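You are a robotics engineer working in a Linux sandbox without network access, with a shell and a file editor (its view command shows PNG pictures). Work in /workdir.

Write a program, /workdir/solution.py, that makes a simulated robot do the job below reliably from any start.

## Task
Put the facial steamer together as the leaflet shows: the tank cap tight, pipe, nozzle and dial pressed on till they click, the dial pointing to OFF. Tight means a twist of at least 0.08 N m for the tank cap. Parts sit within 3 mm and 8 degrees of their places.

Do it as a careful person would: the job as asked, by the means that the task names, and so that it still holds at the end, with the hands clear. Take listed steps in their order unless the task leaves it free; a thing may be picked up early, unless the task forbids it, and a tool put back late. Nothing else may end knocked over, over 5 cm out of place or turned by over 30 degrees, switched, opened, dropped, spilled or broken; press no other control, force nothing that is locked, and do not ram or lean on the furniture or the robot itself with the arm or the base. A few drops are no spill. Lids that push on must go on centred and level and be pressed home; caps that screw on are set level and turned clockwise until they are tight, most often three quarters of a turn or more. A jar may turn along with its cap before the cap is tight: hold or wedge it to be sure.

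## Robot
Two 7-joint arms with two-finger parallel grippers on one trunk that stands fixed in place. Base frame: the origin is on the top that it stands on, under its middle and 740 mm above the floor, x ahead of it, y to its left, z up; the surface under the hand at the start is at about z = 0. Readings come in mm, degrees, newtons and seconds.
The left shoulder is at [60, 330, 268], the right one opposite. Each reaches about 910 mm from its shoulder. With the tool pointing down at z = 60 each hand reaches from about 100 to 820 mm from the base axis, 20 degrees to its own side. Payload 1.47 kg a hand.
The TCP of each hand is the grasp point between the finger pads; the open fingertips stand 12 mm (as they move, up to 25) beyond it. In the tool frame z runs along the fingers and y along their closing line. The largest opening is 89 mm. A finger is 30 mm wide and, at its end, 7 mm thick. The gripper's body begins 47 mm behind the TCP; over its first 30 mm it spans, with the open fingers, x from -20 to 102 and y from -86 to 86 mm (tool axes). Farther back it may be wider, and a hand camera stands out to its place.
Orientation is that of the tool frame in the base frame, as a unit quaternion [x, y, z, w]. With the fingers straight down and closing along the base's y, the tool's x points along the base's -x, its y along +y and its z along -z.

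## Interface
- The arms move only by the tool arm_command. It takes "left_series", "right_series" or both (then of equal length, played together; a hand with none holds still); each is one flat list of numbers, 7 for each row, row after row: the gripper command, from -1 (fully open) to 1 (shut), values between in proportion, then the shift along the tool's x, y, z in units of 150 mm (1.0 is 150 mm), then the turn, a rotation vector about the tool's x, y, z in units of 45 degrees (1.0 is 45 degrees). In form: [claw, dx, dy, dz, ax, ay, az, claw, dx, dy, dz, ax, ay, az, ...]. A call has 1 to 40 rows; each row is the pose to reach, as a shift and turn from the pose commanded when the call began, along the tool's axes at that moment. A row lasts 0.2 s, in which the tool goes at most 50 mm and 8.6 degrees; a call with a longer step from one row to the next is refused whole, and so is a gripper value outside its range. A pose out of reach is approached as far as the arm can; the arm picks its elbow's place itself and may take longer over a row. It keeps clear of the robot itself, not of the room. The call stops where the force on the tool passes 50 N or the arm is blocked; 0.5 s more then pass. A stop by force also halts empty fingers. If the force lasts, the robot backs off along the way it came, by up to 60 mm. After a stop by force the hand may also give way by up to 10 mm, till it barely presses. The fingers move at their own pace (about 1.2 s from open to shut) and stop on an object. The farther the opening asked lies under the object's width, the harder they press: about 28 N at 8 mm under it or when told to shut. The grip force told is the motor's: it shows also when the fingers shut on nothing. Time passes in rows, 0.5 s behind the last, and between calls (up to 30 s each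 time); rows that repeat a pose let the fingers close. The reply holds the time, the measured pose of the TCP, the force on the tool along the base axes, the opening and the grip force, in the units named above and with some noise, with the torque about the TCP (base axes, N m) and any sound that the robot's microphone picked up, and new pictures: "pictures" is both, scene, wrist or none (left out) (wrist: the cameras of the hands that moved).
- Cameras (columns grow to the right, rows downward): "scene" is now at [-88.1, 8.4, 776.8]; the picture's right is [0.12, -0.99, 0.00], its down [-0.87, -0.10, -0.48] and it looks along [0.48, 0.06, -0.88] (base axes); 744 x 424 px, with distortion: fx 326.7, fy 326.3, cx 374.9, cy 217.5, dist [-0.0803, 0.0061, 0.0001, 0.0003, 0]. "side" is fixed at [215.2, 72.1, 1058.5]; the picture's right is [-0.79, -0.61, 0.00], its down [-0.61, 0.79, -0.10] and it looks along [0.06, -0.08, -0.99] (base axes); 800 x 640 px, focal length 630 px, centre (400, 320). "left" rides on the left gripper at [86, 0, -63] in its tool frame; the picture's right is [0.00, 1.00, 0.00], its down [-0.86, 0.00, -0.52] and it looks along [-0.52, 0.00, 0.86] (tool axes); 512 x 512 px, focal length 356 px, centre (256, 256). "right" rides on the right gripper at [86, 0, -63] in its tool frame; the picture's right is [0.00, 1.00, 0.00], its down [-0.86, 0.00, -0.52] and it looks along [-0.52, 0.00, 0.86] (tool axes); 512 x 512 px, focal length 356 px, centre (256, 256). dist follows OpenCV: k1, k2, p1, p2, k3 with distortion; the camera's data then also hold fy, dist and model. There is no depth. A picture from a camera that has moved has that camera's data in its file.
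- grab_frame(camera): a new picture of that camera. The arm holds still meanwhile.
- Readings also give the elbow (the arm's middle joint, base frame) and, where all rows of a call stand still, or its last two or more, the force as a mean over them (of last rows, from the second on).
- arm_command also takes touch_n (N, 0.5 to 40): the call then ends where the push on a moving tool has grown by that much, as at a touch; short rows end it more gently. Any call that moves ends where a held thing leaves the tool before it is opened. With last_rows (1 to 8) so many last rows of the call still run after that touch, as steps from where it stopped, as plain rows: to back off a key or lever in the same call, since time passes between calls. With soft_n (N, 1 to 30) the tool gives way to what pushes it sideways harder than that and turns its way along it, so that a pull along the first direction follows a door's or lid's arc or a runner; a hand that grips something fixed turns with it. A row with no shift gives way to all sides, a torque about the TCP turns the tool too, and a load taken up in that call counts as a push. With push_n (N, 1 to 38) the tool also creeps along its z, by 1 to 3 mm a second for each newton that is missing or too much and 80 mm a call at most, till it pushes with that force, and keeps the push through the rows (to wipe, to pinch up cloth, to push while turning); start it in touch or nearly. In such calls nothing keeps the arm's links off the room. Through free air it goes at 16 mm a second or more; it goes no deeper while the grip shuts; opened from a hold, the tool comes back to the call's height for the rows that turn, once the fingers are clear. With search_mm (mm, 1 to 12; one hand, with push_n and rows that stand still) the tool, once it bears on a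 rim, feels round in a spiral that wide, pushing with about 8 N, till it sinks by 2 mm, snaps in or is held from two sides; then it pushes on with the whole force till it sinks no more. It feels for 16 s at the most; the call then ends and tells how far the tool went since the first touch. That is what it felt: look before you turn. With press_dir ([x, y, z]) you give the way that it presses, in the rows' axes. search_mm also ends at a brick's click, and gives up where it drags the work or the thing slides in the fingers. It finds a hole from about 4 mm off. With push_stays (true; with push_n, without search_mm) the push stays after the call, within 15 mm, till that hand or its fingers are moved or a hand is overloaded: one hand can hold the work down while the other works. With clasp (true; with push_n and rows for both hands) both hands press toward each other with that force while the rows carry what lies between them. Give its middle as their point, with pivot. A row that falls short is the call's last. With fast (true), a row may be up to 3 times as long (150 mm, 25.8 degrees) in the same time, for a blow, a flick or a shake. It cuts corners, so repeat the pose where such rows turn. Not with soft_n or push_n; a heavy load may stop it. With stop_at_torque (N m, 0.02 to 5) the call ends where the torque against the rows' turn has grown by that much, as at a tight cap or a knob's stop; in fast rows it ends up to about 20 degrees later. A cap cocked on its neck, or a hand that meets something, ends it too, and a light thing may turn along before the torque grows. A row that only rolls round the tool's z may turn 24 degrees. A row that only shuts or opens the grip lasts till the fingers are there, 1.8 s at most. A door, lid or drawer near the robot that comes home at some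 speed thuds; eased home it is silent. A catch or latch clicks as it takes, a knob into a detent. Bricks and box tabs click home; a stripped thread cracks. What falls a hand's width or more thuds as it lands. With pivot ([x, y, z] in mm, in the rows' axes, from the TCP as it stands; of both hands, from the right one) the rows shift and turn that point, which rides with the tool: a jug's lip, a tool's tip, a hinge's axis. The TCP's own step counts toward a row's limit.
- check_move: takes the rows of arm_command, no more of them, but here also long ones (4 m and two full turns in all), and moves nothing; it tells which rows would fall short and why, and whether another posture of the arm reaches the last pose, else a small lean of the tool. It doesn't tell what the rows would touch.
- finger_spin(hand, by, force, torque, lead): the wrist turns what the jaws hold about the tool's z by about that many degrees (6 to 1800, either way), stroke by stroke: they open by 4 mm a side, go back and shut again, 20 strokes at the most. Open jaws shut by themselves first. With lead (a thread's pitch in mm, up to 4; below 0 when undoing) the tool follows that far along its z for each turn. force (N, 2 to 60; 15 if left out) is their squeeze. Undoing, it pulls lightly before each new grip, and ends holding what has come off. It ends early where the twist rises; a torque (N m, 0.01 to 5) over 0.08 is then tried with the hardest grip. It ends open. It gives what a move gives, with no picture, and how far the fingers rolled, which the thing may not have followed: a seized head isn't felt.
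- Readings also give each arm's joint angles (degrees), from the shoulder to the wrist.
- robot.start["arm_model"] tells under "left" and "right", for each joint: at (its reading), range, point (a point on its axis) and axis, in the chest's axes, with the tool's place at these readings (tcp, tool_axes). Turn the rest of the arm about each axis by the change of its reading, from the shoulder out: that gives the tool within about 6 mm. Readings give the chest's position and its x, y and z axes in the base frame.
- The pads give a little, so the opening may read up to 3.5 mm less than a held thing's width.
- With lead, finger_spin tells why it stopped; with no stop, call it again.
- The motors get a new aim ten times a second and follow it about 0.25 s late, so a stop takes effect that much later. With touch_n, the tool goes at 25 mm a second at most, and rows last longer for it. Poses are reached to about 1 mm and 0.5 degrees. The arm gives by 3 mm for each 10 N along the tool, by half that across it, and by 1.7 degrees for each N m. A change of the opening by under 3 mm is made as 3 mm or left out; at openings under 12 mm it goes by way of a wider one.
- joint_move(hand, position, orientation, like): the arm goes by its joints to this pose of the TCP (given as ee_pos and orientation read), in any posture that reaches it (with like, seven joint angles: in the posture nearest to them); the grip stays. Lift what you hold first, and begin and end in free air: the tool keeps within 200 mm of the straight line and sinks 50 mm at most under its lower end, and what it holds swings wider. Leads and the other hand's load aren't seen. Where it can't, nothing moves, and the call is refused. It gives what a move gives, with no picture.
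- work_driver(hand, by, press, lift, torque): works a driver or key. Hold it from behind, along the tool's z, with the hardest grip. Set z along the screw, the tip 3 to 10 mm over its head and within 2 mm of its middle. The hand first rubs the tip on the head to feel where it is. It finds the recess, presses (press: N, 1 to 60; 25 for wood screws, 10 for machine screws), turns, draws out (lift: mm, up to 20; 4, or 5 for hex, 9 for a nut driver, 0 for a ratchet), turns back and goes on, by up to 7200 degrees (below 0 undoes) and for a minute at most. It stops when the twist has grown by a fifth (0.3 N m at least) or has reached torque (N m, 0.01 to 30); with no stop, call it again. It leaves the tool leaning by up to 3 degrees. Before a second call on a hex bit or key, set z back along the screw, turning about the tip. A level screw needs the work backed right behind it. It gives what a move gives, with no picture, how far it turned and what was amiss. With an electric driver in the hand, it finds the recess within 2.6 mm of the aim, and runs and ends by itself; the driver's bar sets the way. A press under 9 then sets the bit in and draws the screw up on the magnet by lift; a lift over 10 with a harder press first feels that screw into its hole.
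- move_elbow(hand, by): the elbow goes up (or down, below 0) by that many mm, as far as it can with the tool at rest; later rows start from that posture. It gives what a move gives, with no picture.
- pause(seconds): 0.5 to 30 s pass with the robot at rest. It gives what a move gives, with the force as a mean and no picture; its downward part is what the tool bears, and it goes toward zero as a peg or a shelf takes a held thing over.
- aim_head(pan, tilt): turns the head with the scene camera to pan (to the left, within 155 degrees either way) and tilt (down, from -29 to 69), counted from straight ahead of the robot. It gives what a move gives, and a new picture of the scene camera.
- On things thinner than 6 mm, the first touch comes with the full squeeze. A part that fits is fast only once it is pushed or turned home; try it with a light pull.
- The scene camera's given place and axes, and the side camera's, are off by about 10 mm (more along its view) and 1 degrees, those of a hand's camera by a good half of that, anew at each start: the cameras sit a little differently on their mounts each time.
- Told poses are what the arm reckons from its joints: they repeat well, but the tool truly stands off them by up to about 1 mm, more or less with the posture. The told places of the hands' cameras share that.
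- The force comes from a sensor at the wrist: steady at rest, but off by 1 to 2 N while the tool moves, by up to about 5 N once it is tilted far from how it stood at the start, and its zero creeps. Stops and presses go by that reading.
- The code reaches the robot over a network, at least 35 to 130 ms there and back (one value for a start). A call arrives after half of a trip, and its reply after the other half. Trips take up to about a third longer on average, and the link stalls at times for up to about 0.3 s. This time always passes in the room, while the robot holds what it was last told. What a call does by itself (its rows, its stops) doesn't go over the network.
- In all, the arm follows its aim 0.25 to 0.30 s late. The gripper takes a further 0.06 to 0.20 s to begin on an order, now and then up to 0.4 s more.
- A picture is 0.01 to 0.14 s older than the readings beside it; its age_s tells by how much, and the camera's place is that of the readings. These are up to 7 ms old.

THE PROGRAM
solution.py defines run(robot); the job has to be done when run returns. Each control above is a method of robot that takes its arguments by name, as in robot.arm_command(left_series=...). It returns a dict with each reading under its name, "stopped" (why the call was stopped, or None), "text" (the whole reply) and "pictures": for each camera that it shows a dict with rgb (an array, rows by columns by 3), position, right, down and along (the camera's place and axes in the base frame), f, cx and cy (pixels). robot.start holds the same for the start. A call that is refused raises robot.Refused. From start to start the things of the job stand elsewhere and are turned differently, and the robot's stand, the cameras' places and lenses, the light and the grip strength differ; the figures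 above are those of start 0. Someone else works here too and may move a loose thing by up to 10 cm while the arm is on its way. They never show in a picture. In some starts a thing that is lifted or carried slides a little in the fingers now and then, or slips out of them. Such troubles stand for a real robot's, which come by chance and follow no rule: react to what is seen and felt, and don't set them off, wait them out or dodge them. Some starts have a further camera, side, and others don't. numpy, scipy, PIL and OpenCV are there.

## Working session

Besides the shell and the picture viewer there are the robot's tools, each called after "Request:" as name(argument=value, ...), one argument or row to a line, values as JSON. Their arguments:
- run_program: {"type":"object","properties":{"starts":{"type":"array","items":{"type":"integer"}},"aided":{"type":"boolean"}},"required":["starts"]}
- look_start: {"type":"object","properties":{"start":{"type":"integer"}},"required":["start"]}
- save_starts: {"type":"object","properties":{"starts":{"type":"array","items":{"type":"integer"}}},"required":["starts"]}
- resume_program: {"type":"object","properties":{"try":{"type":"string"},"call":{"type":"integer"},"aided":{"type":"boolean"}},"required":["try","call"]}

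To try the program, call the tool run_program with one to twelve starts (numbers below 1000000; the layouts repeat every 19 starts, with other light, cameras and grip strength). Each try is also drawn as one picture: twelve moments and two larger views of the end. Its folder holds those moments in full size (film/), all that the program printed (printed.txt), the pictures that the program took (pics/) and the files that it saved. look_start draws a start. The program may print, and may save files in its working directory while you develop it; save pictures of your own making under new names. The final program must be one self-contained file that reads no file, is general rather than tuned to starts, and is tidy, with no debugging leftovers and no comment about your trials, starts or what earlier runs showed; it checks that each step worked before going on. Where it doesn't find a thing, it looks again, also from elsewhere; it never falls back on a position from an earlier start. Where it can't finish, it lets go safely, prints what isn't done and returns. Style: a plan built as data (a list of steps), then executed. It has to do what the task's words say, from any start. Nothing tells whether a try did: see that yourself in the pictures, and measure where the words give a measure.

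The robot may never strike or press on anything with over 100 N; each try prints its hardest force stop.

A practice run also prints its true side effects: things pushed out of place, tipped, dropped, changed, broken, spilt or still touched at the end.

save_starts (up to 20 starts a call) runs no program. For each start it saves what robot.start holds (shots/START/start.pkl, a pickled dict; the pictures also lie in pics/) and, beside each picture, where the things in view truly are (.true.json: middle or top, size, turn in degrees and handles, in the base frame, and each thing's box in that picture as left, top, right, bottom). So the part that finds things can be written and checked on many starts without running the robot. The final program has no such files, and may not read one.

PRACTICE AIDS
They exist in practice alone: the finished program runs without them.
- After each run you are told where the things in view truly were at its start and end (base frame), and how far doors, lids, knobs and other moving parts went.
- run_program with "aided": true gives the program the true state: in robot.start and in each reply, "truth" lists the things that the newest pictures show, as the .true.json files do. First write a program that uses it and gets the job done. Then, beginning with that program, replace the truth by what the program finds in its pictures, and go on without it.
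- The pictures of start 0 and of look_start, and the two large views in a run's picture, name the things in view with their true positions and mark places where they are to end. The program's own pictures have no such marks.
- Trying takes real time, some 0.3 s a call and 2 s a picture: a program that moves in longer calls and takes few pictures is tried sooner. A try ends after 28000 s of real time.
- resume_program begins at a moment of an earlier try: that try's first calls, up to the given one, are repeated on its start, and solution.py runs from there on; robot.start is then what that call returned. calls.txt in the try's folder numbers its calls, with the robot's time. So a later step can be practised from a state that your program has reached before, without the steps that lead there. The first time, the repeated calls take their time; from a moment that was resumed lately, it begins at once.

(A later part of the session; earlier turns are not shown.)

```bash
cd /workdir && cat src/e_bench.py src/f_find.py src/i_plan.py
```

```text
# ----------------------------------------------------------------------------
# The bench: what is known of the things on it, and how the hands get about
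# ----------------------------------------------------------------------------

LOOKOUT = 295.0         # the greatest height of the TCP
HEAD_STAND = [((0, 0, 0), (0, 0, 40), 66), ((-20, 0, 100), (55, 0, 100), 40), ((-22, 0, 0), (-22, 0, 800), 45)]
FEET = [foot for x, y, radius in ((60, 330, 80), (60, -330, 80), (0, 0, 66))  # of the arms and of the head's stand
        for foot in turned([(radius, 0), (radius, 40), (0, 40)], "", pose((x, y, 0)))]
WORKSPACE = ((-500, -750, -1000), (380, 620, 1000))     # the hands stay in it; from where the body first stood
HAND_HULL = skin_of(HAND_BODY + fingers(40), 35.0)


class Bench:
    def __init__(self, robot):
        self.robot = robot
        self.hands = [Hand(robot, side) for side in ("left", "right")]
        self.hand = self.hands[0]   # the one at work; the other is parked
        self.body = None
        self.stood = None           # the body's pose before a hand moved it
        self.leaflet = None
        self.workspace = None
        self.trays = []
        self.loose = {}             # part: its pose in the base frame
        self.mounted = {}           # part: its pose in the body's frame
        self.home = set()           # the mounted parts that were felt to be home

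    # What stands where

    def assembly(self, parts):
        """The model of these mounted parts, in the body's frame."""
        return [item for part in parts for item in placed(part.model, self.mounted[part])]

    def scene(self, *without):
        steamer = BODY.model + self.assembly(part for part in self.mounted if part not in without)
        scene = FEET + placed(LEAFLET.model, self.leaflet) + ([] if BODY in without else placed(steamer, self.body))
        scene += [item for tray in self.trays for item in placed(TRAY_SOLIDS, tray)]
        return scene + [item for part, where in self.loose.items() if part not in without
                        for item in placed(part.model, where)]

    def top(self, parts):
        return max((self.mounted[part][2, 3] + part.height for part in parts), default=0.0)

    def grounded(self, spots):
        """The spots, each at the height of what is under it."""
        for tray in self.trays:
            spots[(np.abs(apply(inverse(tray), spots)[:, :2]) < (118, 88)).all(axis=1), 2] = TRAY_FLOOR
        on_body = apply(inverse(self.body), spots)[:, :2]
        spots[(np.abs(on_body) < (85, 62)).all(axis=1), 2] = DECK
        spots[np.linalg.norm(on_body - WELL[:2], axis=1) < TANK.radius, 2] = SEATS[FILTER].mouth
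        return spots

    def in_seat(self, part, where):
        """Whether a part has entered its seat, where it may hold on so that the body would follow if it were lifted."""
        seat = SEATS[part]
        return stands(where) and span(where[:, 3], apply(self.body, seat.spot)) < 6 and where[2, 3] < seat.mouth

    def in_place_of(self, part, where):
        """The loose parts that were last seen where a part would be at this pose."""
        return [other for other, place in self.loose.items() if other is not part
                and span(apply(where, part.middle), apply(place, other.middle)) < 0.7 * (part.radius + other.radius)]

    def buried(self, part, where):
        """Whether a part would be inside the body or the robot at this pose, other than upright in its seat."""
        eye = apply(where, part.middle) + UP * 1000
        covered = cast(FEET + placed(BODY.model, self.body), eye, apply(where, part.skin) - eye)[0] < 0.998
        return self.in_seat(part, part.upended(where)) or (covered.mean() > 0.1 and not self.in_seat(part, where))

    def missing(self):
        held = self.hand.load and self.hand.load.part
        return [part for part in PARTS if part not in (*self.loose, *self.mounted, held)]

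    # Getting about

    def leeway(self, tool):
        """How far the hand at work would be from the rest of the robot, the leaflet and the workspace's bounds."""
        points = apply(tool, HAND_HULL)
        other = self.hands[self.hand is self.hands[0]]
        limbs = [*HEAD_STAND, (self.hand.base, self.hand.base + UP * SHOULDER_HEIGHT, 55)]
        limbs += [(start, end, radius + 30) for start, end, radius in other.limbs()]
        (board, where), = placed(LEAFLET.model, self.leaflet)
        return min(board.outside(apply(inverse(where), points)).min() - 15, -self.workspace.outside(points).max(),
                   *(distance(points, start, end) - radius for start, end, radius in limbs))

    def above(self, tool):
        """The pose over this one at which the hand and its load clear all parts."""
        clear = max(TRAY_FLOOR + PIPE.height, self.top(self.mounted) + 8) + 20 + self.hand.hang()
        return raised(tool, max(min(clear, LOOKOUT) - tool[2, 3], 0))

    def can_reach(self, goal):
        """Whether the hand at work gets to a pose by way of the heights."""
        hand = self.hand
        stops = self.above(hand.tool), self.above(goal), goal
        least = min(self.leeway(hand.tool) - 5, 0)
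        return all(self.leeway(tool) > least for tool in hand.path(stops)) and hand.reaches(hand.path(stops, 4))

    def lift(self):
        self.hand.rise(self.above(self.hand.tool)[2, 3])

    def fly(self, goal):
        """Up, across, and no farther down than is clear of all parts."""
        self.lift()
        self.hand.move(self.above(goal))

    def park(self, hand):
        """Takes a hand high up and well to its side of the body, ahead of its own base."""
        aside = 0 if self.body is None else 400 + (self.body[1, 3] - hand.base[1]) * hand.outward
        angle = math.degrees(math.asin(np.clip(aside / 320, 0.05, 0.85)))
        spot = hand.from_polar(angle * hand.outward, 320, LOOKOUT)
        if not alike(spot, hand.tool, 30, 10):
            hand.rise(LOOKOUT)
            hand.opening = 40.0
            hand.move(spot)

    def hands_for(self, *points):
        """Sets each hand to work in turn that sees truly and is near enough to all points, the nearest first."""
        able = [self.hand] if self.hand.load else [hand for hand in self.hands if hand.calibrated]
        ways = {hand: np.array([span(point, hand.base) for point in points]) for hand in able}
        for hand in sorted(able, key=lambda hand: (ways[hand] ** 4).sum()):
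            if ways[hand].max() < 620:
                yield self.use(hand)

    def use(self, hand):
        if hand is not self.hand:
            self.park(self.hand)
            self.hand = hand
            hand.rest(0.5)
        if hand.twisted() and not hand.load:
            for _ in range(3):
                with suppress(FellShort):
                    self.park(hand)
            if hand.tool[2, 3] > LOOKOUT - 30:
                with suppress(self.robot.Refused):
                    hand.untwist()
        return hand

    def overlook(self, point, height, wrist=0.0):
        """A view of a point, from as near this height and wrist angle as can be; None if no hand gets there."""
        for hand in self.hands_for(point):
            lengthened = hand_skin(FULL_OPENING) + (0, 0, hand.hang() - 10)
            approach, scene, options = Approach(self, lengthened, wrist), self.scene(), []
            for z, angle in product(np.arange(height, LOOKOUT + 1, 30), range(-160, 161, 20)):
                tool = hand.overlooking(point, z, angle)
                eye = apply(tool, CAMERA)
                hidden = cast(scene, eye, np.array([point - eye]))[0][0] < 0.85
                options.append(((z - height) / 25 + 8 * hidden + ((angle - wrist) / 50) ** 2, tool))
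            goal = approach.cheapest(options)
            if goal is not None:
                hand.opening = hand.opening if hand.load else 70.0
                self.fly(goal)
                if hand.tool[2, 3] > goal[2, 3] + 5:
                    hand.lower(goal)
                return hand.look()
        return None


class Approach:
    """Rates poses of the hand at work among the things round it."""

    def __init__(self, bench, skin, wrist=0.0, without=()):
        self.bench, self.hand, self.skin, self.wrist = bench, bench.hand, skin, wrist
        self.relief = Relief(bench.scene(*without))
        self.reached = {}

    def cost(self, tool):
        wrist, stretch = self.hand.wrist_angle(tool), self.hand.stretch(tool)
        if abs(wrist) > WRIST_LIMIT or not FOLDED < stretch < STRETCHED:
            return math.inf
        room = self.relief.room(apply(tool, self.skin))
        leeway = room and self.bench.leeway(tool)
        if leeway <= 0:
            return math.inf
        blind = self.relief.room(apply(tool, segment(CAMERA, np.array([40.0, 0, -15]), 4)[0])) < 10
        blocked = sum(span(wrist_of(tool), place) < 40 for place in self.hand.blocked)
        return (60 / room + 4 * blind + 10 * blocked + 0.2 * (180 - tilt_of(tool)) + ((wrist - self.wrist) / 80) ** 2
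                + (max(50 - leeway, 0) / 25) ** 2 + (max(135 - stretch, 0) / 15) ** 2)

    def in_reach(self, tool):
        key = tuple(np.round(tool, 2).ravel())
        if key not in self.reached:
            self.reached[key] = self.bench.can_reach(tool)
        return self.reached[key]

    def cheapest(self, options, tries=30):
        """Of poses, each with a cost of its own, the one in reach that costs least in all; None if there is none."""
        rated = [(own + self.cost(tool), tool) for own, tool in options]
        return next((tool for tool in ranked(rated, tries) if self.in_reach(tool)), None)


def ranked(options, count):
    """The cheapest of options that come each behind its cost."""
    return [option for cost, option in sorted(options, key=lambda item: item[0])[:count] if cost < math.inf]


# ----------------------------------------------------------------------------
# Finding the body, and setting the cameras true by it
# ----------------------------------------------------------------------------

ASTRAY = 130.0                          # how far from its last place a thing is looked for first
CLEAR, SURE, LIKELY = 0.75, 0.6, 0.48   # the support that needs no second look, that finds, and that confirms a thing
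FAINT = 0.4                             # with less support, a thing is not as it was thought to be
PLAIN = 0.85                            # with more, a part is believed to have pushed another one aside
HEAD_AIMS = ((0, 63), (0, 63), (-30, 63), (30, 63), (0, 45))
WORK_AREA = (280, -60)
BEHIND = 280.0                          # how far behind the body the leaflet is looked for
CALIBRATION_VIEWS = (  # the TCP's height, the wrist's angle, and how far to the side of the body the camera looks
    (175, -80, 35), (175, 80, -35), (130, 0, 45), (130, 0, -45))


def best(sightings, support, shown=0.55):
    """The sighting with the most evidence, of those with enough support that show enough of the thing."""
    return max((s for s in sightings if s.support >= support and s.shown >= shown),
               key=lambda s: s.evidence, default=None)


def on_table(where):
    return upright(*where[:2, 3], 0, bearing(where[:, 0]))


def scan_body(bench, view, reach, sweep, lifts=(0,), slack=(8, 8, 1, 0, 0, 5)):
    """The body within reach and sweep of its last pose; where the camera is not yet true it may seem lifted."""
    thing = Thing("assembly", BODY.model + bench.assembly(bench.mounted), 60, BODY.height)
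    rests = [rest for lift in lifts for rest in turns(upright(0, 0, lift, bearing(bench.body[:, 0])), sweep, 3, 72)]
    guesses = scan(view, thing, rests, patch(bench.body[:3, 3], reach, BODY.grain), BODY.grain)
    return best([refine([view], thing.model, guess, [], slack, 6) for guess in guesses], SURE, 0.4)


def see_body(bench, view):
    """Brings the body's pose up to date; tells whether the hand can go on as planned."""
    last = on_table(bench.body)
    found = refine([view], BODY.model + bench.assembly(bench.mounted), last, [], (2, 2, 0.2, 0, 0, 2), 6)
    if found.shown < 0.15:
        return True
    if found.support < CLEAR:
        found = best(filter(None, [found, scan_body(bench, view, 20, 20)]), LIKELY, 0)
    if found is None:
        refind_body(bench)
        return False
    bench.body = found.pose
    return alike(last, found.pose, 4, 4)


def refind_body(bench):
    for height, wrist in ((230, 0), (LOOKOUT, 0), (LOOKOUT, 80), (LOOKOUT, -80)):
        view = bench.overlook(bench.body[:3, 3] + UP * DECK, height, wrist)
        found = view and scan_body(bench, view, ASTRAY + 20, 120)
        if found:
            bench.body = found.pose
            return
    raise Trouble("the body is not to be seen")


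def shot_of_body(bench, height, wrist, aside, reach, sweep):
    """One of the shots that solve_mount takes; None if the hand does not get there or does not see the body."""
    hand = bench.hand
    goals = [hand.overlooking(bench.body[:3, 3] + UP * DECK, height + rise, wrist) @ pose((0, aside, 0))
             for rise in (0, 40) if height + rise <= LOOKOUT]
    goal = next((goal for goal in goals if bench.leeway(goal) > 0 and hand.reaches(hand.path([goal], 4))), None)
    if goal is None:
        return None
    hand.opening = FULL_OPENING
    hand.move(goal)
    view = hand.look()
    found = scan_body(bench, view, reach, sweep, (-12, 0, 12), (10, 10, 10, 1, 1, 5))
    if found is None:
        return None
    bench.body = on_table(found.pose)
    hand.white = hand.white * colour_cast(view, found.pose)
    return view, hand.wrist, found.pose


def colour_cast(view, body):
    """The colour that the body's white deck has in a view."""
    colour = np.linalg.solve(CHANNELS, view.colour(apply(body, patch((0, 0), 60, 5) + UP * DECK)))
    return colour / colour.mean()


def calibrate(bench, hand):
    """Finds how a hand's camera sits on its wrist, from views of the body all round."""
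    bench.use(hand)
    for wrist in (0, 0, 60, -60):
        hand.rise(LOOKOUT)
        shots = [shot_of_body(bench, LOOKOUT, wrist, 0, ASTRAY + 20, 90)]
        if shots[0]:
            shots += [shot_of_body(bench, *view, 30, 16) for view in CALIBRATION_VIEWS]
        shots = [shot for shot in shots if shot]
        if len(shots) >= 4:
            mount, body, support = solve_mount(shots, hand.mount)
            if support > SURE:
                hand.mount, hand.calibrated, bench.body = mount, True, body
                return


def body_guesses(bench):
    """Poses at which the head camera makes out the body, the likeliest of each picture first."""
    spots = patch(WORK_AREA, 420, 5)
    spots = spots[np.abs(spots[:, 0] - WORK_AREA[0]) < 200]
    for pan, tilt in HEAD_AIMS:
        picture = bench.robot.aim_head(pan=pan, tilt=tilt)["pictures"]["scene"]
        view = View(picture, told_camera(picture))
        sightings = [refine([view], BODY.model, guess, [], (20, 20, 10, 0, 0, 10))
                     for guess in scan(view, BODY, turns(ORIGIN, 360, 9, 110), spots, 5)]
        yield from ranked([(-s.support, on_table(s.pose)) for s in sightings if s.support > LIKELY], 2)
        park_both(bench)


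def park_both(bench, _=None):
    for hand in bench.hands:
        bench.park(hand)


def find_body(bench, _):
    """Finds the body, and sets the camera of each hand that is near enough to work on it."""
    for guess in body_guesses(bench):
        bench.body, bench.workspace = guess, Box(*guess[:3, 3] + WORKSPACE)
        bench.leaflet = upright(*guess[:3, 3] + (BEHIND - 60, 0, 0), -90)
        park_both(bench)
        near = [hand for hand in bench.hands if span(guess[:, 3], hand.base) < 510]
        for hand in near:
            calibrate(bench, hand)
        if any(hand.calibrated for hand in near):
            return
    raise Trouble("the body is not to be seen")


def find_leaflet(bench, _):
    """Looks where the leaflet stands; if it is not to be seen, the hands keep well clear of its likely place."""
    between, behind = (bench.body[:3, 3] * LEVEL + (share * BEHIND, 0, 0) for share in (0.4, 1))
    spots, rests = patch(behind, 160, LEAFLET.grain), turns(spun(-90), 70, LEAFLET.grain, 250)
    for aside in (0, 30, -30):
        hand = next(bench.hands_for(between), bench.hand)
        view = bench.overlook(between, LOOKOUT, wrap(180 - bearing(between - hand.base)) + aside)
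        found = view and best([refine([view], LEAFLET.model, guess, [], (20, 20, 0, 0, 0, 10), 6)
                               for guess in scan(view, LEAFLET, rests, spots, LEAFLET.grain, 24)], CLEAR, 0.25)
        if found:
            bench.leaflet = found.pose
            return


# ----------------------------------------------------------------------------
# Finding the loose things
# ----------------------------------------------------------------------------

CROSS = np.array([(0, 0, 0), (1, 0, 0), (-1, 0, 0), (0, 1, 0), (0, -1, 0)]) / 3  # in a part's widths
SEATED_SLACK = (1, 1, 1, 4, 4)


def scan_tray(bench, view, centre):
    guesses = scan(view, TRAY, turns(ORIGIN, TRAY.period, TRAY.grain, 110), patch(centre, 200, TRAY.grain), TRAY.grain)
    found = best([refine([view], TRAY.model, guess, placed(BODY.model, bench.body), (20, 20, 0, 0, 0, 10), 6)
                  for guess in guesses if gap(guess, bench.body) > 120], LIKELY)
    if found:
        bench.trays = [tray for tray in bench.trays if gap(tray, found.pose) > 150] + [found.pose]
    return found


def fit_part(bench, views, part, guess):
    """The part's pose near a guess; it has no support where the colour is wrong or something else stands."""
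    slack, reach = (5, 5, 2 * (len(views) > 1), 0, 0, 20 if part.period else 0), 4.0
    if lies(guess):
        slack, reach = (5, 5, 3, 6, 6, 15), 4 + part.height / 20 * (len(views) > 1)
    elif bench.in_seat(part, guess):
        slack = SEATED_SLACK + slack[5:]
    found = refine(views, part.model, guess, bench.scene(), slack, reach)
    found.support /= part.clarity
    cross = apply(found.pose, part.middle) + CROSS * part.width
    mistaken = found.support < PLAIN and bench.in_place_of(part, found.pose)
    if mistaken or bench.buried(part, found.pose) or not any(view.tinted(cross, part.tints) for view in views):
        found.support = 0.0
    return found


def scan_part(bench, view, part, centre, reach, falls=()):
    """Sightings of a part within reach of a point, upright or fallen in one of these ways."""
    guesses = []
    for tilt, roll in ((0, 0), *falls):
        rest = part.resting(tilt, roll)
        step = part.grain * (1.4 if lies(rest) else 1)
        spots = bench.grounded(patch(centre, reach, step))
        middles = spots + apply(rest, part.middle)
        open_to_view = cast(placed(LEAFLET.model, bench.leaflet), view.eye, middles - view.eye)[0] > 1
        spots = spots[open_to_view & view.tinted(middles[:, None] + CROSS * part.width, part.tints)]
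        rests = turns(rest, 360, step, part.height / 2) if lies(rest) else turns(rest, part.period, step, 24)
        guesses += scan(view, part, rests, spots, step)
    return [fit_part(bench, [view], part, guess) for guess in guesses]


def study(bench, part, guesses):
    """Looks from three sides for a part at or near guesses that lie at one place; tells whether it is there."""
    middle, height = apply(guesses[0], part.middle), max(part.top(guesses[0]) + 60, 150)
    views = [view for wrist in (-80, 0, 80) if (view := bench.overlook(middle, height, wrist))]

    def best_fit(poses, support):
        rough = views and best([fit_part(bench, views, part, other) for where in poses
                                for other in part.lookalikes(where)], 0.7 * support)
        return best([fit_part(bench, views, part, rough.pose)], support) if rough else None

    found = best_fit(guesses, LIKELY)
    if found is None or found.support < CLEAR:
        sightings = [sighting for view in views for sighting in scan_part(bench, view, part, middle, 45, part.falls)]
        nearby = best_fit(ranked([(-s.evidence, s.pose) for s in sightings if s.support > LIKELY], 4), SURE)
        found = best(filter(None, (found, nearby)), LIKELY)
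    if found:
        note(bench, views[-1], part, found.pose)
    return found is not None


def note(bench, view, part, where):
    """Records a loose part's pose. The dial keeps the yaw that it had until its mark is read anew."""
    if part is DIAL and stands(where):
        where = upright(*where[:3, 3], bearing(bench.loose.get(DIAL, where)[:, 0]))
        marked = read_mark(view, where)
        where = where if marked is None else marked
    bench.loose[part] = where


def track(bench, view, part):
    """Brings a loose part's pose up to date; tells whether it is found, or is out of the view's sight."""
    last = bench.loose[part]
    there = fit_part(bench, [view], part, last)
    if there.shown < 0.5 or (not stands(last) and there.support > LIKELY):
        return True
    found = (best([there], SURE, 0) or best(scan_part(bench, view, part, last[:3, 3], ASTRAY), SURE)
             or best([there], LIKELY, 0))
    if found:
        note(bench, view, part, found.pose)
    return found is not None


def track_round(bench, view, part):
    """Tracks a part and its neighbours; tells whether all stand where they stood. Forgets the part if it is gone."""
    known = {other: where for other, where in bench.loose.items() if gap(where, bench.loose[part]) < 200}
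    if part not in [other for other in PARTS if other in known and track(bench, view, other)]:
        del bench.loose[part]
        return False
    stayed = all(alike(where, bench.loose[other], 5, 12 if other is part else 360) for other, where in known.items())
    if not stayed:
        scan_tray(bench, view, bench.loose[part][:3, 3])
    return stayed


def find_parts(bench, _):
    """Looks for a tray on either side of the body and for the parts in them, and then for any part still missing."""
    places = [bench.body[:3, 3] * LEVEL + (0, side * 290, 0) for side in (bench.hand.outward, -bench.hand.outward)]
    for wrist, place in product((0, 80, -80), places):
        view = bench.overlook(place, LOOKOUT, wrist) if bench.missing() else None
        tray = view and scan_tray(bench, view, place)
        view = tray and bench.overlook(tray.pose[:3, 3], 220, wrist)
        for part in bench.missing() if view else ():
            neutral = part.tints <= {"white", "dark"}
            found = best(scan_part(bench, view, part, tray.pose[:3, 3], 140), CLEAR if neutral else SURE)
            if found:
                note(bench, view, part, found.pose)
    for part in bench.missing():
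        hunt(bench, part)


def hunt(bench, part):
    """Looks all over the table for a part that may have fallen, first under the hand."""
    seat, here, tried = SEATS[part], bench.hand.tool[:3, 3] * LEVEL, []
    grid = [bench.body[:3, 3] * LEVEL + (x, y, 0) for x in (-80, 120) for y in range(-460, 461, 230)]
    for wrist, point in product((0, 90, -90), [here] + sorted(grid, key=lambda point: span(point, here))):
        view = bench.overlook(point, LOOKOUT, wrist)
        if view is None:
            continue
        sightings = scan_part(bench, view, part, point, 220, part.falls)
        sightings += [fit_part(bench, [view], part, bench.body @ seat.pose(foot))
                      for foot in np.arange(seat.foot, seat.mouth + 1, 4.0)]
        guesses = ranked([(-s.support, s.pose) for s in sightings if s.support > LIKELY and s.shown > 0.4], 6)
        middles = [apply(guess, part.middle) for guess in guesses]
        for middle in middles:
            if all(span(middle, other) > 20 for other in tried):
                tried.append(middle)
                if study(bench, part, list(compress(guesses, [span(middle, other) < 30 for other in middles]))):
                    for pushed in bench.in_place_of(part, bench.loose[part]):
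                        study(bench, pushed, [bench.loose.pop(pushed)])
                    return
    raise Trouble(f"the {part.name} is not to be seen")


# ----------------------------------------------------------------------------
# The plan
# ----------------------------------------------------------------------------

@dataclass(frozen=True)
class Step:
    aim: str
    part: Thing
    actions: tuple      # each is called with the bench and the part, and raises Trouble if it did not work


PLAN = [
    Step("find the body", BODY, (find_body,)),
    Step("find the leaflet and the parts", TRAY, (find_leaflet, find_parts)),
    Step("make room before the dial", BODY, (make_room,)),
    Step("put the filter in its seat", FILTER, (set_on, press_home)),
    Step("put the tank over the filter", TANK, (set_on, press_home)),
    Step("screw the cap tight", CAP, (set_on, screw_down, tighten, press_home)),
    Step("click the pipe into its socket", PIPE, (set_on, press_home)),
    Step("put the basket in the pipe", BASKET, (set_on, press_home)),
    Step("put the wick in the basket", WICK, (set_on, press_home)),
    Step("click the nozzle onto the pipe", NOZZLE, (set_on, check_aim, press_home)),
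    Step("click the dial on", DIAL, (set_on, check_aim, press_home)),
    Step("see that the dial points to OFF", DIAL, (check_aim,)),
    Step("take the hands away", BODY, (park_both,)),
]
ATTEMPTS = 5


def back_off(bench, _):
    """After trouble: takes the hand up, waits for anything that fell to come to rest, and puts its load down."""
    hand = bench.hand
    if hand.load and (hand.load.part in bench.mounted or bench.in_seat(hand.load.part, hand.carried())):
        leave(bench, hand.load.part)
    hand.unfold()
    bench.lift()
    hand.rest(3)
    if hand.load:
        put_down(bench)


def let_go_safely(bench, _):
    """Lowers a load for which no place was found until it touches what is under it, and leaves it there."""
    if bench.hand.load:
        bench.hand.feel(bench.hand.tool[2, 3], force=3)
        bench.hand.let_go()


def attempt(bench, step):
    """Runs a step's actions in turn; tells whether they all worked."""
    try:
        for action in step.actions:
            action(bench, step.part)
    except (Trouble, bench.robot.Refused) as trouble:
        print(f"Trying to {step.aim}: {trouble}.")
        return False
    return True


BACK_OFF = Step("back off", BODY, (back_off,))
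GIVE_UP = Step("let go and stand clear", BODY, (let_go_safely, park_both))


def carry_out(bench, step):
    for _ in range(ATTEMPTS):
        if attempt(bench, step):
            return True
        if not attempt(bench, BACK_OFF):
            attempt(bench, BACK_OFF)
    return False


def run(robot):
    bench = Bench(robot)
    for number, step in enumerate(PLAN):
        if not carry_out(bench, step):
            attempt(bench, GIVE_UP)
            print("Not done: " + "; ".join(left.aim for left in PLAN[number:]) + ".")
            return
    print("The steamer is put together.")
```

```bash
cd /workdir && cat dev/build.py; ls dev; ls runs/069_start317/pics | sed -n 1,200p | tr '\n' ' '
```

```text
"""build.py final | [until=N] [resume=RUN:step.action[:call]] [hook=file]"""
import sys,glob,pickle,ast
src=''.join(open(f).read() for f in sorted(glob.glob('/workdir/src/*.py')))
o=dict(a.split('=') for a in sys.argv[1:] if '=' in a)
if 'final' not in sys.argv:
    res=None
    if 'resume' in o:
        run,ij,*c=o['resume'].split(':'); i,j=map(int,ij.split('.'))
        st=pickle.load(open(glob.glob(f'/workdir/runs/{run}*/states.pkl')[0],'rb'))
        k=[k for k in st if k[:2]==(i,j) and (not c or k[2]==int(c[0]))][0]; res=(k[2],i,j,st[k]); print('resume at call',k[2])
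    src+='\n_RESUME=%r\n_UNTIL=%d\n_PAD=%d\n_HOOK=None\n'%(res,int(o.get('until',99)),int(o.get('pad',0)))+open('/workdir/dev/wrap.py').read()
    if 'hook' in o: src+=open(o['hook']).read()
ast.parse(src); open('/workdir/solution.py','w').write(src)
print(len(src.splitlines()),'lines')
a.png
allp.pkl
b.png
build.py
c.png
cal0.pkl
cal1.pkl
col.pkl
crop.py
e1.py
e10.py
e11.py
e12.py
e13.py
e2.py
e3.py
e4.py
e5.py
e6.py
e7.py
e8.py
e9.py
ed.py
elb.py
f.py
final_046.py
final_051.py
geo1.py
geo2.py
geo3.py
geo4.py
geo5.py
geo6.py
geo7.py
h_depth.py
h_drop.py
h_full.py
h_giveup.py
h_inj.py
h_leaf.py
h_pole.py
h_reach.py
h_room.py
h_stuck.py
h_swung.py
h_twist.py
held.pkl
held_off.pkl
held_scan.pkl
lib.py
m0.png
m1.png
m2.png
map.py
mkheld.py
mkset.py
mont.py
moves.py
nz.py
old_f_work.py
old_g_plan.py
p.sh
pushes.pkl
s1.txt
s2.txt
set.pkl
shape.py
slides.py
st.py
t1.py
t10.py
t11.py
t12.py
t13.py
t14.py
t15.py
t16.py
t17.py
t18.py
t19.py
t2.py
t20.py
t21.py
t22.py
t23.py
t24.py
t25.py
t26.py
t27.py
t28.py
t29.py
t3.py
t30.py
t31.py
t32.py
t33.py
t34.py
t35.py
t36.py
t37.py
t38.py
t4.py
t40.py
t41.py
t42.py
t5.py
t50.py
t51.py
t52.py
t53.py
t6.py
t7.py
t8.py
t9.py
tab.py
v.py
vz.py
wrap.py
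000_left.json 000_left.png 000_right.json 000_right.png 000_scene.json 000_scene.png 000_side.json 000_side.png 001_scene.json 001_scene.png 012_right.json 012_right.png 017_right.json 017_right.png 024_right.json 024_right.png 029_right.json 029_right.png 032_right.json 032_right.png 039_right.json 039_right.png 045_right.json 045_right.png 049_right.json 049_right.png 055_right.json 055_right.png 058_right.json 058_right.png 064_right.json 064_right.png 069_right.json 069_right.png 074_right.json 074_right.png 077_right.json 077_right.png 1002_right.json 1002_right.png 1007_right.json 1007_right.png 1011_right.json 1011_right.png 1014_right.json 1014_right.png 139_right.json 139_right.png 147_right.json 147_right.png 152_right.json 152_right.png 154_right.json 154_right.png 163_right.json 163_right.png 166_right.json 166_right.png 174_right.json 174_right.png 187_right.json 187_right.png 190_right.json 190_right.png 198_right.json 198_right.png 200_right.json 200_right.png 209_right.json 209_right.png 222_right.json 222_right.png 225_right.json 225_right.png 234_right.json 234_right.png 236_right.json 236_right.png 246_right.json 246_right.png 259_right.json 259_right.png 271_right.json 271_right.png 284_right.json 284_right.png 306_right.json 306_right.png 321_right.json 321_right.png 323_right.json 323_right.png 331_right.json 331_right.png 334_right.json 334_right.png 341_right.json 341_right.png 358_right.json 358_right.png 361_right.json 361_right.png 371_right.json 371_right.png 373_right.json 373_right.png 380_right.json 380_right.png 399_right.json 399_right.png 403_right.json 403_right.png 406_right.json 406_right.png 410_right.json 410_right.png 414_right.json 414_right.png 418_right.json 418_right.png 423_right.json 423_right.png 426_right.json 426_right.png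 430_right.json 430_right.png 434_right.json 434_right.png 437_right.json 437_right.png 442_right.json 442_right.png 445_right.json 445_right.png 451_right.json 451_right.png 459_right.json 459_right.png 465_right.json 465_right.png 470_right.json 470_right.png 477_right.json 477_right.png 483_right.json 483_right.png 489_right.json 489_right.png 493_right.json 493_right.png 497_right.json 497_right.png 501_right.json 501_right.png 505_right.json 505_right.png 508_right.json 508_right.png 511_right.json 511_right.png 515_right.json 515_right.png 519_right.json 519_right.png 523_right.json 523_right.png 530_right.json 530_right.png 535_right.json 535_right.png 541_right.json 541_right.png 546_right.json 546_right.png 551_right.json 551_right.png 555_right.json 555_right.png 560_right.json 560_right.png 566_right.json 566_right.png 572_right.json 572_right.png 576_right.json 576_right.png 580_right.json 580_right.png 584_right.json 584_right.png 590_right.json 590_right.png 594_right.json 594_right.png 599_right.json 599_right.png 602_right.json 602_right.png 606_right.json 606_right.png 
```

```bash
cd /workdir && cat dev/wrap.py && cat dev/p.sh && cat dev/h_swung.py && python dev/build.py until=8 pad=1
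```

```text
# ---- DEV WRAPPER ----
import sys as _sys, pickle as _pk, time as _time, traceback as _tb
np.set_printoptions(precision=1, suppress=True, linewidth=220)
_NAMES={'steamer leaflet':LEAFLET,'steamer body':BODY,'charcoal filter':FILTER,'water tank':TANK,'tank cap':CAP,'steam pipe':PIPE,'aroma basket':BASKET,'aroma wick':WICK,'swivel nozzle':NOZZLE,'dial knob':DIAL}
_BY={t.name:t for t in _NAMES.values()}
_TRUTH={}; _LOG=[]; _FITS=[]; _STATES={}; _P=[None]
def _tpose(t):
    p=upright(t['centre'][0],t['centre'][1],t['foot_top_z'][0],t['yaw'])
    return p@pose((0,9,0)) if 'nozzle' in t['name'] else p
def _who(skip=2):
    f=_sys._getframe(skip); o=[]
    while f and f.f_code.co_name not in('run','_run'):
        n=f.f_code.co_name
        if not n.startswith(('_','<')) and n not in('play','call','carry_out','attempt') and [n]!=o[-1:]: o.append(n)
        f=f.f_back
    return '>'.join(reversed(o))
class _Proxy:
    def __init__(s,robot): s.r=robot; s.n=_RESUME[0] if _RESUME else 0; s.start=robot.start; s.Refused=robot.Refused; s.keep('start',{},robot.start); s.bench=None
    def keep(s,name,kw,rep):
        for t in rep.get('truth') or []:
            if t['name'] in _NAMES: _TRUTH[_NAMES[t['name']]]=t
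        r=dict(rep); r['pictures']={k:{**p,'rgb':cv2.imencode('.png',np.asarray(p['rgb']),[16,1])[1]} for k,p in (rep.get('pictures') or {}).items()}
        _LOG.append((s.n,name,kw,r))
    def __getattr__(s,name):
        def call(**kw):
            try: rep=getattr(s.r,name)(**kw)
            except s.Refused as e:
                print('   REFUSED',name,_who(),str(e)[:200]); _LOG.append((s.n,name,kw,None)); raise
            s.n+=1
            s.keep(name,kw,rep)
            if name=='check_move':
                if 'short' in rep['text']: print('   check',_who()[-40:],rep['text'][:130])
                elif not _STATES.get('okay'): _STATES['okay']=1; print('   check ok text:',rep['text'][:200])
                return rep
            side=next((k[:-7] for k in kw if k.endswith('_series')),kw.get('camera',kw.get('hand')))
            if side in('left','right'):
                T=pose(rep[side+'_ee_pos'],Rotation.from_quat(rep[side+'_orientation']).as_rotvec(degrees=True))
                extra=[l[:130] for l in rep['text'].split('\n') if not l.startswith(('left','right','chest','head','t:'))]
                if kw.get('pictures'): print('%d LOOK %s %s %s'%(s.n,side[0],_who(),T[:3,3]))
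                else: print('%d t%.0f %s %s %s yaw%.0f j7 %.0f F%s T%s w%.1f'%(s.n,rep['t'],side[0],_who(),T[:3,3],yaw_of(T),rep[side+'_joint angles'][6],np.array(rep.get(side+'_mean force',rep[side+'_force'])),rep[side+'_ft_torque'],rep[side+'_width']),{k:v for k,v in kw.items() if k in('push_n','search_mm')} or '',extra or '')
            else: print(s.n,name,kw)
            return rep
        return call
_refine=refine
def _err(th,p):
    if th not in _TRUTH: return ''
    t=_TRUTH[th]
    if t['tilt']>3: return 'mid err%s TILT%d/%d'%((apply(p,th.middle)-t['centre']),t['tilt'],tilt_of(p))
    g=_tpose(t); return 'err%s'%(p-g)[:3,3]+(' %.1f'%wrap(bearing(p[:,0])-bearing(g[:,0])) if th.period or th is DIAL else '')
def refine(views,model,guess,others,slack,reach=4.0,axes=ORIGIN):
    r=_refine(views,model,guess,others,slack,reach,axes)
    th=next((t for t in (*_NAMES.values(),TRAY,LEAFLET) if t.model is model),BODY if model[0][0] is BODY.model[0][0] else None)
    who=_who().split('>')[-3:]
    print('      fit %s %s %.2f/%.2f e%.0f at%s moved%s %s'%(th.name if th else 'stack','>'.join(who),r.support,r.shown,r.evidence,r.pose[:3,3],(r.pose-guess)[:3,3],_err(th,r.pose)))
    _FITS.append((_P[0].n,th and th.name,who,[v.camera for v in views],guess,slack,reach,r.pose,r.support,r.shown,_TRUTH.get(th),_P[0].bench.hand.white))
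    return r
_see_held=see_held
def see_held(h,view):
    a=h.carried(); ok=_see_held(h,view); b=h.carried()
    print('      held',h.load.part.name,'before',_err(h.load.part,a),'after',_err(h.load.part,b),'SLIDE %.1f'%(a-b)[2,3] if abs((a-b)[2,3])>.1 else '')
    _FITS.append((_P[0].n,h.load.part.name,['held'],[view.camera],a,None,None,b,0,0,_TRUTH.get(h.load.part),h.white))
    if not ok: print('   SWUNG %.0f'%angle_between(a,b))
    return ok
_pick=pick
def pick(bench,part,grip,girth,rest,room):
    t=bench.loose[part]@grip; h=bench.hand
    print('   PICK',part.name,h.side,'polar',h.polar(t),'stretch %.0f'%h.stretch(t),'leeway %.0f'%bench.leeway(t),'tilt %.0f->%.0f'%(tilt_of(bench.loose[part]),tilt_of(rest)),'purchase',purchase(part,grip),'room',room,'cpu %.0f'%_time.process_time())
    return _pick(bench,part,grip,girth,rest,room)
_solve=solve_mount
def solve_mount(shots,mount):
    m,b,s=_solve(shots,mount); d=inverse(mount)@m
    print('   MOUNT',d[:3,3],turn_of(d).round(2).tolist(),'support %.2f'%s,'body err',(b-_tpose(_TRUTH[BODY]))[:2,3] if BODY in _TRUTH else b[:2,3])
    return m,b,s
_mark=read_mark
def read_mark(view,dial):
    m=_mark(view,dial)
    print('      mark',m if m is None else 'dial yaw %.1f'%bearing(m[:,0]),'true',_TRUTH.get(DIAL,{}).get('yaw'))
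    return m
def _plain(v):
    if isinstance(v,Thing): return ('thing',v.name)
    if isinstance(v,Hand): return ('hand',v.side)
    if isinstance(v,Box): return ('box',[v.low.tolist(),v.high.tolist()])
    if isinstance(v,Load): return ('load',[_plain(x) for x in vars(v).values()])
    if isinstance(v,np.ndarray): return ('array',v.tolist())
    if isinstance(v,dict): return ('dict',[(_plain(k),_plain(x)) for k,x in v.items()])
    if isinstance(v,(list,set)): return (type(v).__name__,[_plain(x) for x in v])
    return ('raw',v.item() if isinstance(v,np.generic) else v)
def _unplain(v,b):
    k,x=v
    return {'thing':lambda:_BY[x],'hand':lambda:b.hands[x=='right'],'array':lambda:np.array(x),'dict':lambda:{_unplain(p,b):_unplain(q,b) for p,q in x},'list':lambda:[_unplain(p,b) for p in x],'set':lambda:{_unplain(p,b) for p in x},'raw':lambda:x,'box':lambda:Box(*x),'load':lambda:Load(*[_unplain(p,b) for p in x])}[k]()
def _state(b): return [{k:_plain(v) for k,v in vars(o).items() if k not in('robot','hands')} for o in (b,*b.hands)]
def _restore(b,st):
    for o,d in zip((b,*b.hands),st):
        for k,v in d.items(): setattr(o,k,_unplain(v,b))
_init=Bench.__init__
def _init2(b,robot):
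    _init(b,robot); robot.bench=b
    if _RESUME: _restore(b,_RESUME[3])
Bench.__init__=_init2
def _traced(i,j,f):
    def _g(bench,part):
        _STATES[i,j,_P[0].n]=_state(bench)
        print('== step %d.%d %s %s (call %d, cpu %.0f)'%(i,j,f.__name__,part.name,_P[0].n,_time.process_time()))
        if _TRUTH.get(part): print('      truth',_TRUTH[part]['centre'],_TRUTH[part]['yaw'],_TRUTH[part]['tilt'],_TRUTH[part]['foot_top_z'])
        return f(bench,part)
    return _g
PLAN[:]=[Step(s.aim,s.part,tuple(_traced(i,j,f) for j,f in enumerate(s.actions) if not _RESUME or (i,j)>=_RESUME[1:3])) for i,s in enumerate(PLAN) if (not _RESUME or i>=_RESUME[1]) and i<=_UNTIL]
_run=run
def run(robot):
    _P[0]=p=_Proxy(robot)
    try:
        if _HOOK: _HOOK(p)
        else: _run(p)
    except Exception: print(_tb.format_exc()[-1500:])
    finally:
        _pk.dump((_LOG,_FITS),open('log.pkl','wb')); _pk.dump(_STATES,open('states.pkl','wb'))
        print('END calls',p.n,'cpu %.0f'%_time.process_time())
        if _PAD: print(' '*2600)
        if _PAD: print('TROUBLES',*_TROUBLES,sep='\n ')
_TROUBLES=[]
def _tinit(self,*a):
    Exception.__init__(self,*a); _TROUBLES.append((_P[0].n,a[0])); print('!! TROUBLE',a[0])
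Trouble.__init__=_tinit
#!/bin/bash
# p.sh RUN_startN
grep -v "scan_part\|^ *$" /workdir/runs/$1/printed.txt | cut -c1-${W:-190}

def _HOOK(p):
    p.n=372; b=Bench(p); h=b.hand; h.read(p.start); h.aim=h.tool; h.opening=30; h.clicked=False
    b.loose.pop(NOZZLE); h.load=Load(NOZZLE,inverse(h.tool)@np.array([[-0.19556838338137067, 0.9806886893344369, -0.0016437862092764336, 239.28643846374575], [-0.9806850032724704, -0.19557248522294648, -0.0028857200479682345, -216.88446238856298], [-0.0031514723657514745, 0.0010476808793511427, 0.9999944852781452, 199.60194416772512], [0.0, 0.0, 0.0, 1.0]]),h.width,ORIGIN)
    for s in PLAN: print(carry_out(b,s))
2344 lines
```

Request:
run_program(
  starts=[317],
  aided=true,
)

```text
start 317: the program ran to its end; ended at 558 s after 358 calls; force stops 0; side effects: none; picture: runs/070_start317/film.png
truly, at the start (base frame, mm): steamer body middle [193.0, -203.0, 32.0], turned -88.0 degrees; charcoal filter middle [248.0, 57.0, 19.0], turned -91.0 degrees; water tank middle [238.0, 122.0, 53.0], turned -91.0 degrees; aroma basket middle [165.0, -441.0, 18.0], turned -81.0 degrees; aroma wick middle [235.0, -435.0, 23.0], turned -81.0 degrees; tank cap middle [177.0, -7.0, 13.0], turned -91.0 degrees; steam pipe middle [254.0, -589.0, 54.0], turned -81.0 degrees; swivel nozzle middle [233.0, -510.0, 41.0], turned -61.0 degrees; dial knob middle [247.0, -3.0, 13.0], turned -151.0 degrees; steamer leaflet middle [508.0, -239.0, 133.0], turned -86.0 degrees; left steamer tray middle [208.0, 77.0, 7.0], turned -91.0 degrees; right steamer tray middle [208.0, -521.0, 7.0], turned -81.0 degrees; honey stock carton middle [590.0, 175.0, 55.0], turned -91.0 degrees
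truly, at the end (base frame, mm): steamer body middle [195.0, -166.0, 32.0], turned -84.0 degrees; charcoal filter middle [213.0, -122.0, 60.0], turned -175.0 degrees; water tank middle [212.0, -123.0, 94.0], turned -66.0 degrees; aroma basket middle [222.0, -207.0, 141.0], turned -1.0 degrees; aroma wick middle [223.0, -207.0, 149.0], turned -19.0 degrees; tank cap middle [213.0, -123.0, 139.0], turned 48.0 degrees; steam pipe middle [221.0, -208.0, 95.0], turned 18.0 degrees; swivel nozzle middle [233.0, -510.0, 41.0], turned -61.0 degrees; dial knob middle [247.0, -3.0, 13.0], turned -151.0 degrees; steamer leaflet middle [508.0, -239.0, 133.0], turned -86.0 degrees; aloe stock carton middle [590.0, 415.0, 55.0], turned -88.0 degrees; left steamer tray middle [208.0, 77.0, 7.0], turned -91.0 degrees; honey stock carton middle [590.0, 175.0, 55.0], turned -91.0 degrees; right steamer tray middle [208.0, -521.0, 7.0], turned -81.0 degrees
                                                                                                                                                                                                                                                                                                                                                                                                                                                                                                                                                                                                                                                                                                                                                                                                                                                                                                                                                                                                                                                                                                                                                                                                                                                                                                                                                                                                                                                                                                    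                                                                                                                                                                                                                                                                                                                                                                                                                                                                                                                                                                                                                                                                                                                                                                                                                                                                                                                                                                                                                                                                                      
TROUBLES
```

```bash
cd /workdir && cp solution_v10.py solution.py && md5sum solution.py && dev/p.sh 070_start317 | awk '/== step 7.0/,/== step 8.0/' | cut -c1-200
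```

```text
1d4d94249c3d42b26dcf56f284070a03  solution.py
== step 7.0 set_on basket (call 288, cpu 62)
      truth [165.0, -441.0, 18.0] -81.0 0 [4.0, 32.0]
   PICK basket right polar [-46.5 157.2  50.3   1.5  -0.   -8.   -0. ] stretch 122 leeway 58 tilt 0->0 purchase 6 room 13.0 cpu 63
291 t452 r set_on>take>pick>come_over>fly>lift>rise>move [ 222.8 -208.   210.4] yaw-144 j7 -11 F[ 0.4 -0.7 -0.8] T[0.12, 0.07, -0.01] w42.3  
292 t455 r set_on>take>pick>come_over>fly>move [ 168.9 -443.8  210.9] yaw-225 j7 11 F[ 0.3 -1.1 -0.4] T[0.19, 0.03, -0.01] w42.3  
293 t456 r set_on>take>pick>come_over>fly>move>raise_elbow [ 169.2 -444.7  210.8] yaw-225 j7 4 F[ 0.1 -0.8 -0.6] T[0.15, 0.02, -0.02] w42.3  
294 LOOK r set_on>take>pick>come_over>look [ 169.3 -444.7  211. ]
      fit nozzle track_round>track>fit_part 0.96/0.40 e19 at[ 240.8 -505.9    4. ] moved[-0.  -0.5  0. ] err[-0.  -0.3  0. ] -0.2
      fit basket track_round>track>fit_part 0.93/1.00 e31 at[ 165.4 -441.8    4. ] moved[-0.2 -0.3  0. ] err[ 0.4 -0.8  0. ]
      fit wick track_round>track>fit_part 0.97/1.00 e26 at[ 235.3 -436.1    4. ] moved[-0.4 -1.2  0. ] err[ 0.3 -1.1  0. ]
295 t458 r set_on>take>pick>come_over>lower>move [ 169.3 -444.7  210.9] yaw-225 j7 4 F[ 0.1 -0.8 -0.8] T[0.15, 0.02, -0.02] w42.3  
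296 t464 r set_on>take>pick>come_over>lower>feel [ 169.1 -445.3   75.9] yaw-225 j7 5 F[ 0.3 -1.  -0.3] T[0.18, 0.05, -0.02] w42.3  
297 LOOK r set_on>take>pick>come_over>look [ 169.1 -445.2   75.9]
      fit nozzle track_round>track>fit_part 0.91/0.44 e40 at[ 240.8 -505.6    4. ] moved[-0.  -0.2  0. ] err[-0.1 -0.   0. ] -0.6
      fit basket track_round>track>fit_part 0.95/1.00 e76 at[ 165.3 -441.4    4. ] moved[-0.1  0.5  0. ] err[ 0.3 -0.4  0. ]
      fit wick track_round>track>fit_part 0.97/1.00 e51 at[ 235.3 -435.6    4. ] moved[0.  0.5 0. ] err[ 0.3 -0.6  0. ]
298 t466 r set_on>take>pick>lower>move [ 168.3 -444.1   75.9] yaw-225 j7 8 F[ 0.3 -1.  -0.6] T[0.18, 0.05, -0.01] w42.3  
299 t468 r set_on>take>pick>lower>feel [ 168.2 -444.3   50.3] yaw-225 j7 26 F[ 0.3 -0.9 -0.7] T[0.16, 0.05, 0.0] w42.3  
300 t470 r set_on>take>pick>set_opening [ 168.3 -444.3   50.3] yaw-225 j7 26 F[ 0.4 -0.9 -0.5] T[0.17, 0.06, 0.0] w28.7  
301 t471 r set_on>take>pick>feel [ 168.1 -444.3   65.8] yaw-225 j7 25 F[ 0.7 -0.8 -0.9] T[0.15, 0.1, -0.01] w28.7  
303 t472 r set_on>bring>fly>lift>rise>move [ 168.5 -443.9  222.7] yaw-225 j7 26 F[ 0.3 -0.7 -0.8] T[0.13, 0.04, -0.02] w28.7  
304 t474 r set_on>bring>fly>lift>rise>move>raise_elbow [ 168.4 -444.   222.7] yaw-225 j7 11 F[ 0.4 -0.8 -0.8] T[0.15, 0.06, -0.01] w28.7  
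305 t477 r set_on>bring>fly>move [ 223.9 -204.4  222.5] yaw-143 j7 -11 F[ 0.5 -0.7 -1.2] T[0.1, 0.08, -0.03] w28.7  
306 t478 r set_on>bring>fly>move>raise_elbow [ 225.  -204.9  222.4] yaw-143 j7 -5 F[ 0.8 -0.5 -1. ] T[0.07, 0.13, -0.02] w28.7  
307 LOOK r set_on>bring>checked_view>look [ 225.1 -204.8  222.5]
      fit basket checked_view>see_held>fit 0.85/0.98 e75 at[ 222.2 -207.6  176.4] moved[0.4 0.1 0.2] err[ 0.2 -0.6  0.4]
      held basket before err[-0.1 -0.7  0.2] after err[-0.1 -0.7  0.2] 
      fit body set_on>bring>see_body 0.82/0.95 e256 at[ 195.7 -166.3    0.2] moved[-0.2  0.   0.2] err[ 0.7 -0.3  0.2] -0.3
308 t480 r set_on>bring>lower>feel [ 224.8 -204.8  205.3] yaw-143 j7 -5 F[ 0.9 -0.3 -1.2] T[0.04, 0.15, -0.02] w28.7  
309 LOOK r set_on>bring>checked_view>look [ 224.9 -204.8  205.6]
      fit basket checked_view>see_held>fit 0.86/0.98 e74 at[ 222.  -207.7  159.4] moved[ 0.3 -0.   0.1] err[-0.  -0.7  0.4]
      held basket before err[-0.3 -0.7  0.3] after err[-0.3 -0.7  0.3] 
      fit body set_on>bring>see_body 0.82/0.90 e254 at[ 195.6 -166.3    0.4] moved[-0.2 -0.1  0.4] err[ 0.6 -0.3  0.4] -0.3
      fit stack set_on>bring>see_seat 0.92/0.81 e91 at[ 195.5 -166.2    0.4] moved[-0.1  0.1  0. ] 
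310 t482 r set_on>bring>move [ 225.5 -205.3  200.7] yaw-145 j7 -5 F[ 0.6 -0.5 -1.1] T[0.08, 0.1, -0.02] w28.7  
311 t487 r set_on>insert>feel [ 225.3 -205.   173.6] yaw-145 j7 -5 F[ 0.6 -0.4 -0.7] T[0.03, 0.13, -0.01] w28.7  ["stopped in row 20 (right hand): the force on the tool changed by as much as
312 t489 r set_on>insert>push [ 225.5 -204.8  173.6] yaw-145 j7 -5 F[-1.9 -2.8  6.2] T[0.05, 0.21, -0.03] w28.7 {'push_n': 6} 
313 t491 r set_on>insert>push [ 225.4 -205.1  173.6] yaw-145 j7 -5 F[-1.   0.2  8.1] T[0.11, 0.22, -0.03] w28.7 {'push_n': 8.0} 
314 t493 r set_on>leave>let_go>set_opening [ 225.4 -205.1  173.6] yaw-144 j7 -5 F[ 0.8 -0.7 -0.9] T[0.08, 0.15, -0.02] w38.0  
315 t494 r set_on>leave>move [ 225.1 -205.3  199.3] yaw-144 j7 -5 F[ 1.  -0.6 -1.3] T[0.08, 0.15, -0.03] w38.0  
== step 7.1 press_home basket (call 315, cpu 64)
      truth [222.0, -208.0, 141.0] -1.0 0 [127.0, 155.0]
316 LOOK r press_home>look [ 225.1 -205.3  199.1]
      fit body press_home>see_body 0.80/0.92 e253 at[ 195.6 -166.3    0.1] moved[0.  0.  0.1] err[ 0.6 -0.3  0.1] -0.2
318 t497 r press_home>set_opening [ 225.1 -205.3  199.1] yaw-145 j7 -5 F[ 0.7 -0.6 -1.3] T[0.06, 0.12, -0.02] w0.0  
319 t499 r press_home>lower>move [ 222.5 -208.6  198.6] yaw-144 j7 -6 F[ 0.4 -0.5 -1. ] T[0.08, 0.06, 0.0] w0.0  
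320 t500 r press_home>lower>feel [ 222.3 -208.2  190.7] yaw-144 j7 -6 F[ 0.2 -0.4 -1. ] T[0.08, 0.03, 0.0] w0.0  
321 t501 r press_home>lower>move [ 222.2 -208.   190.6] yaw-144 j7 -6 F[ 0.5 -0.6 -1. ] T[0.1, 0.07, 0.0] w0.0  
322 t503 r press_home>feel [ 222.6 -207.7  179.6] yaw-144 j7 -6 F[ 0.  -0.5 -0.5] T[0.06, 0.05, 0.0] w0.0  ["stopped in row 10 (right hand): the force on the tool changed by as much as was a
323 t505 r press_home>push [ 222.6 -207.6  179.6] yaw-144 j7 -6 F[-2.3 -3.1  5.9] T[0.06, 0.06, -0.01] w0.0 {'push_n': 6} 
324 t506 r press_home>move [ 220.6 -208.1  197.5] yaw-144 j7 -5 F[ 0.2 -0.5 -1. ] T[0.08, 0.03, 0.0] w0.0  
== step 8.0 set_on wick (call 324, cpu 65)
```

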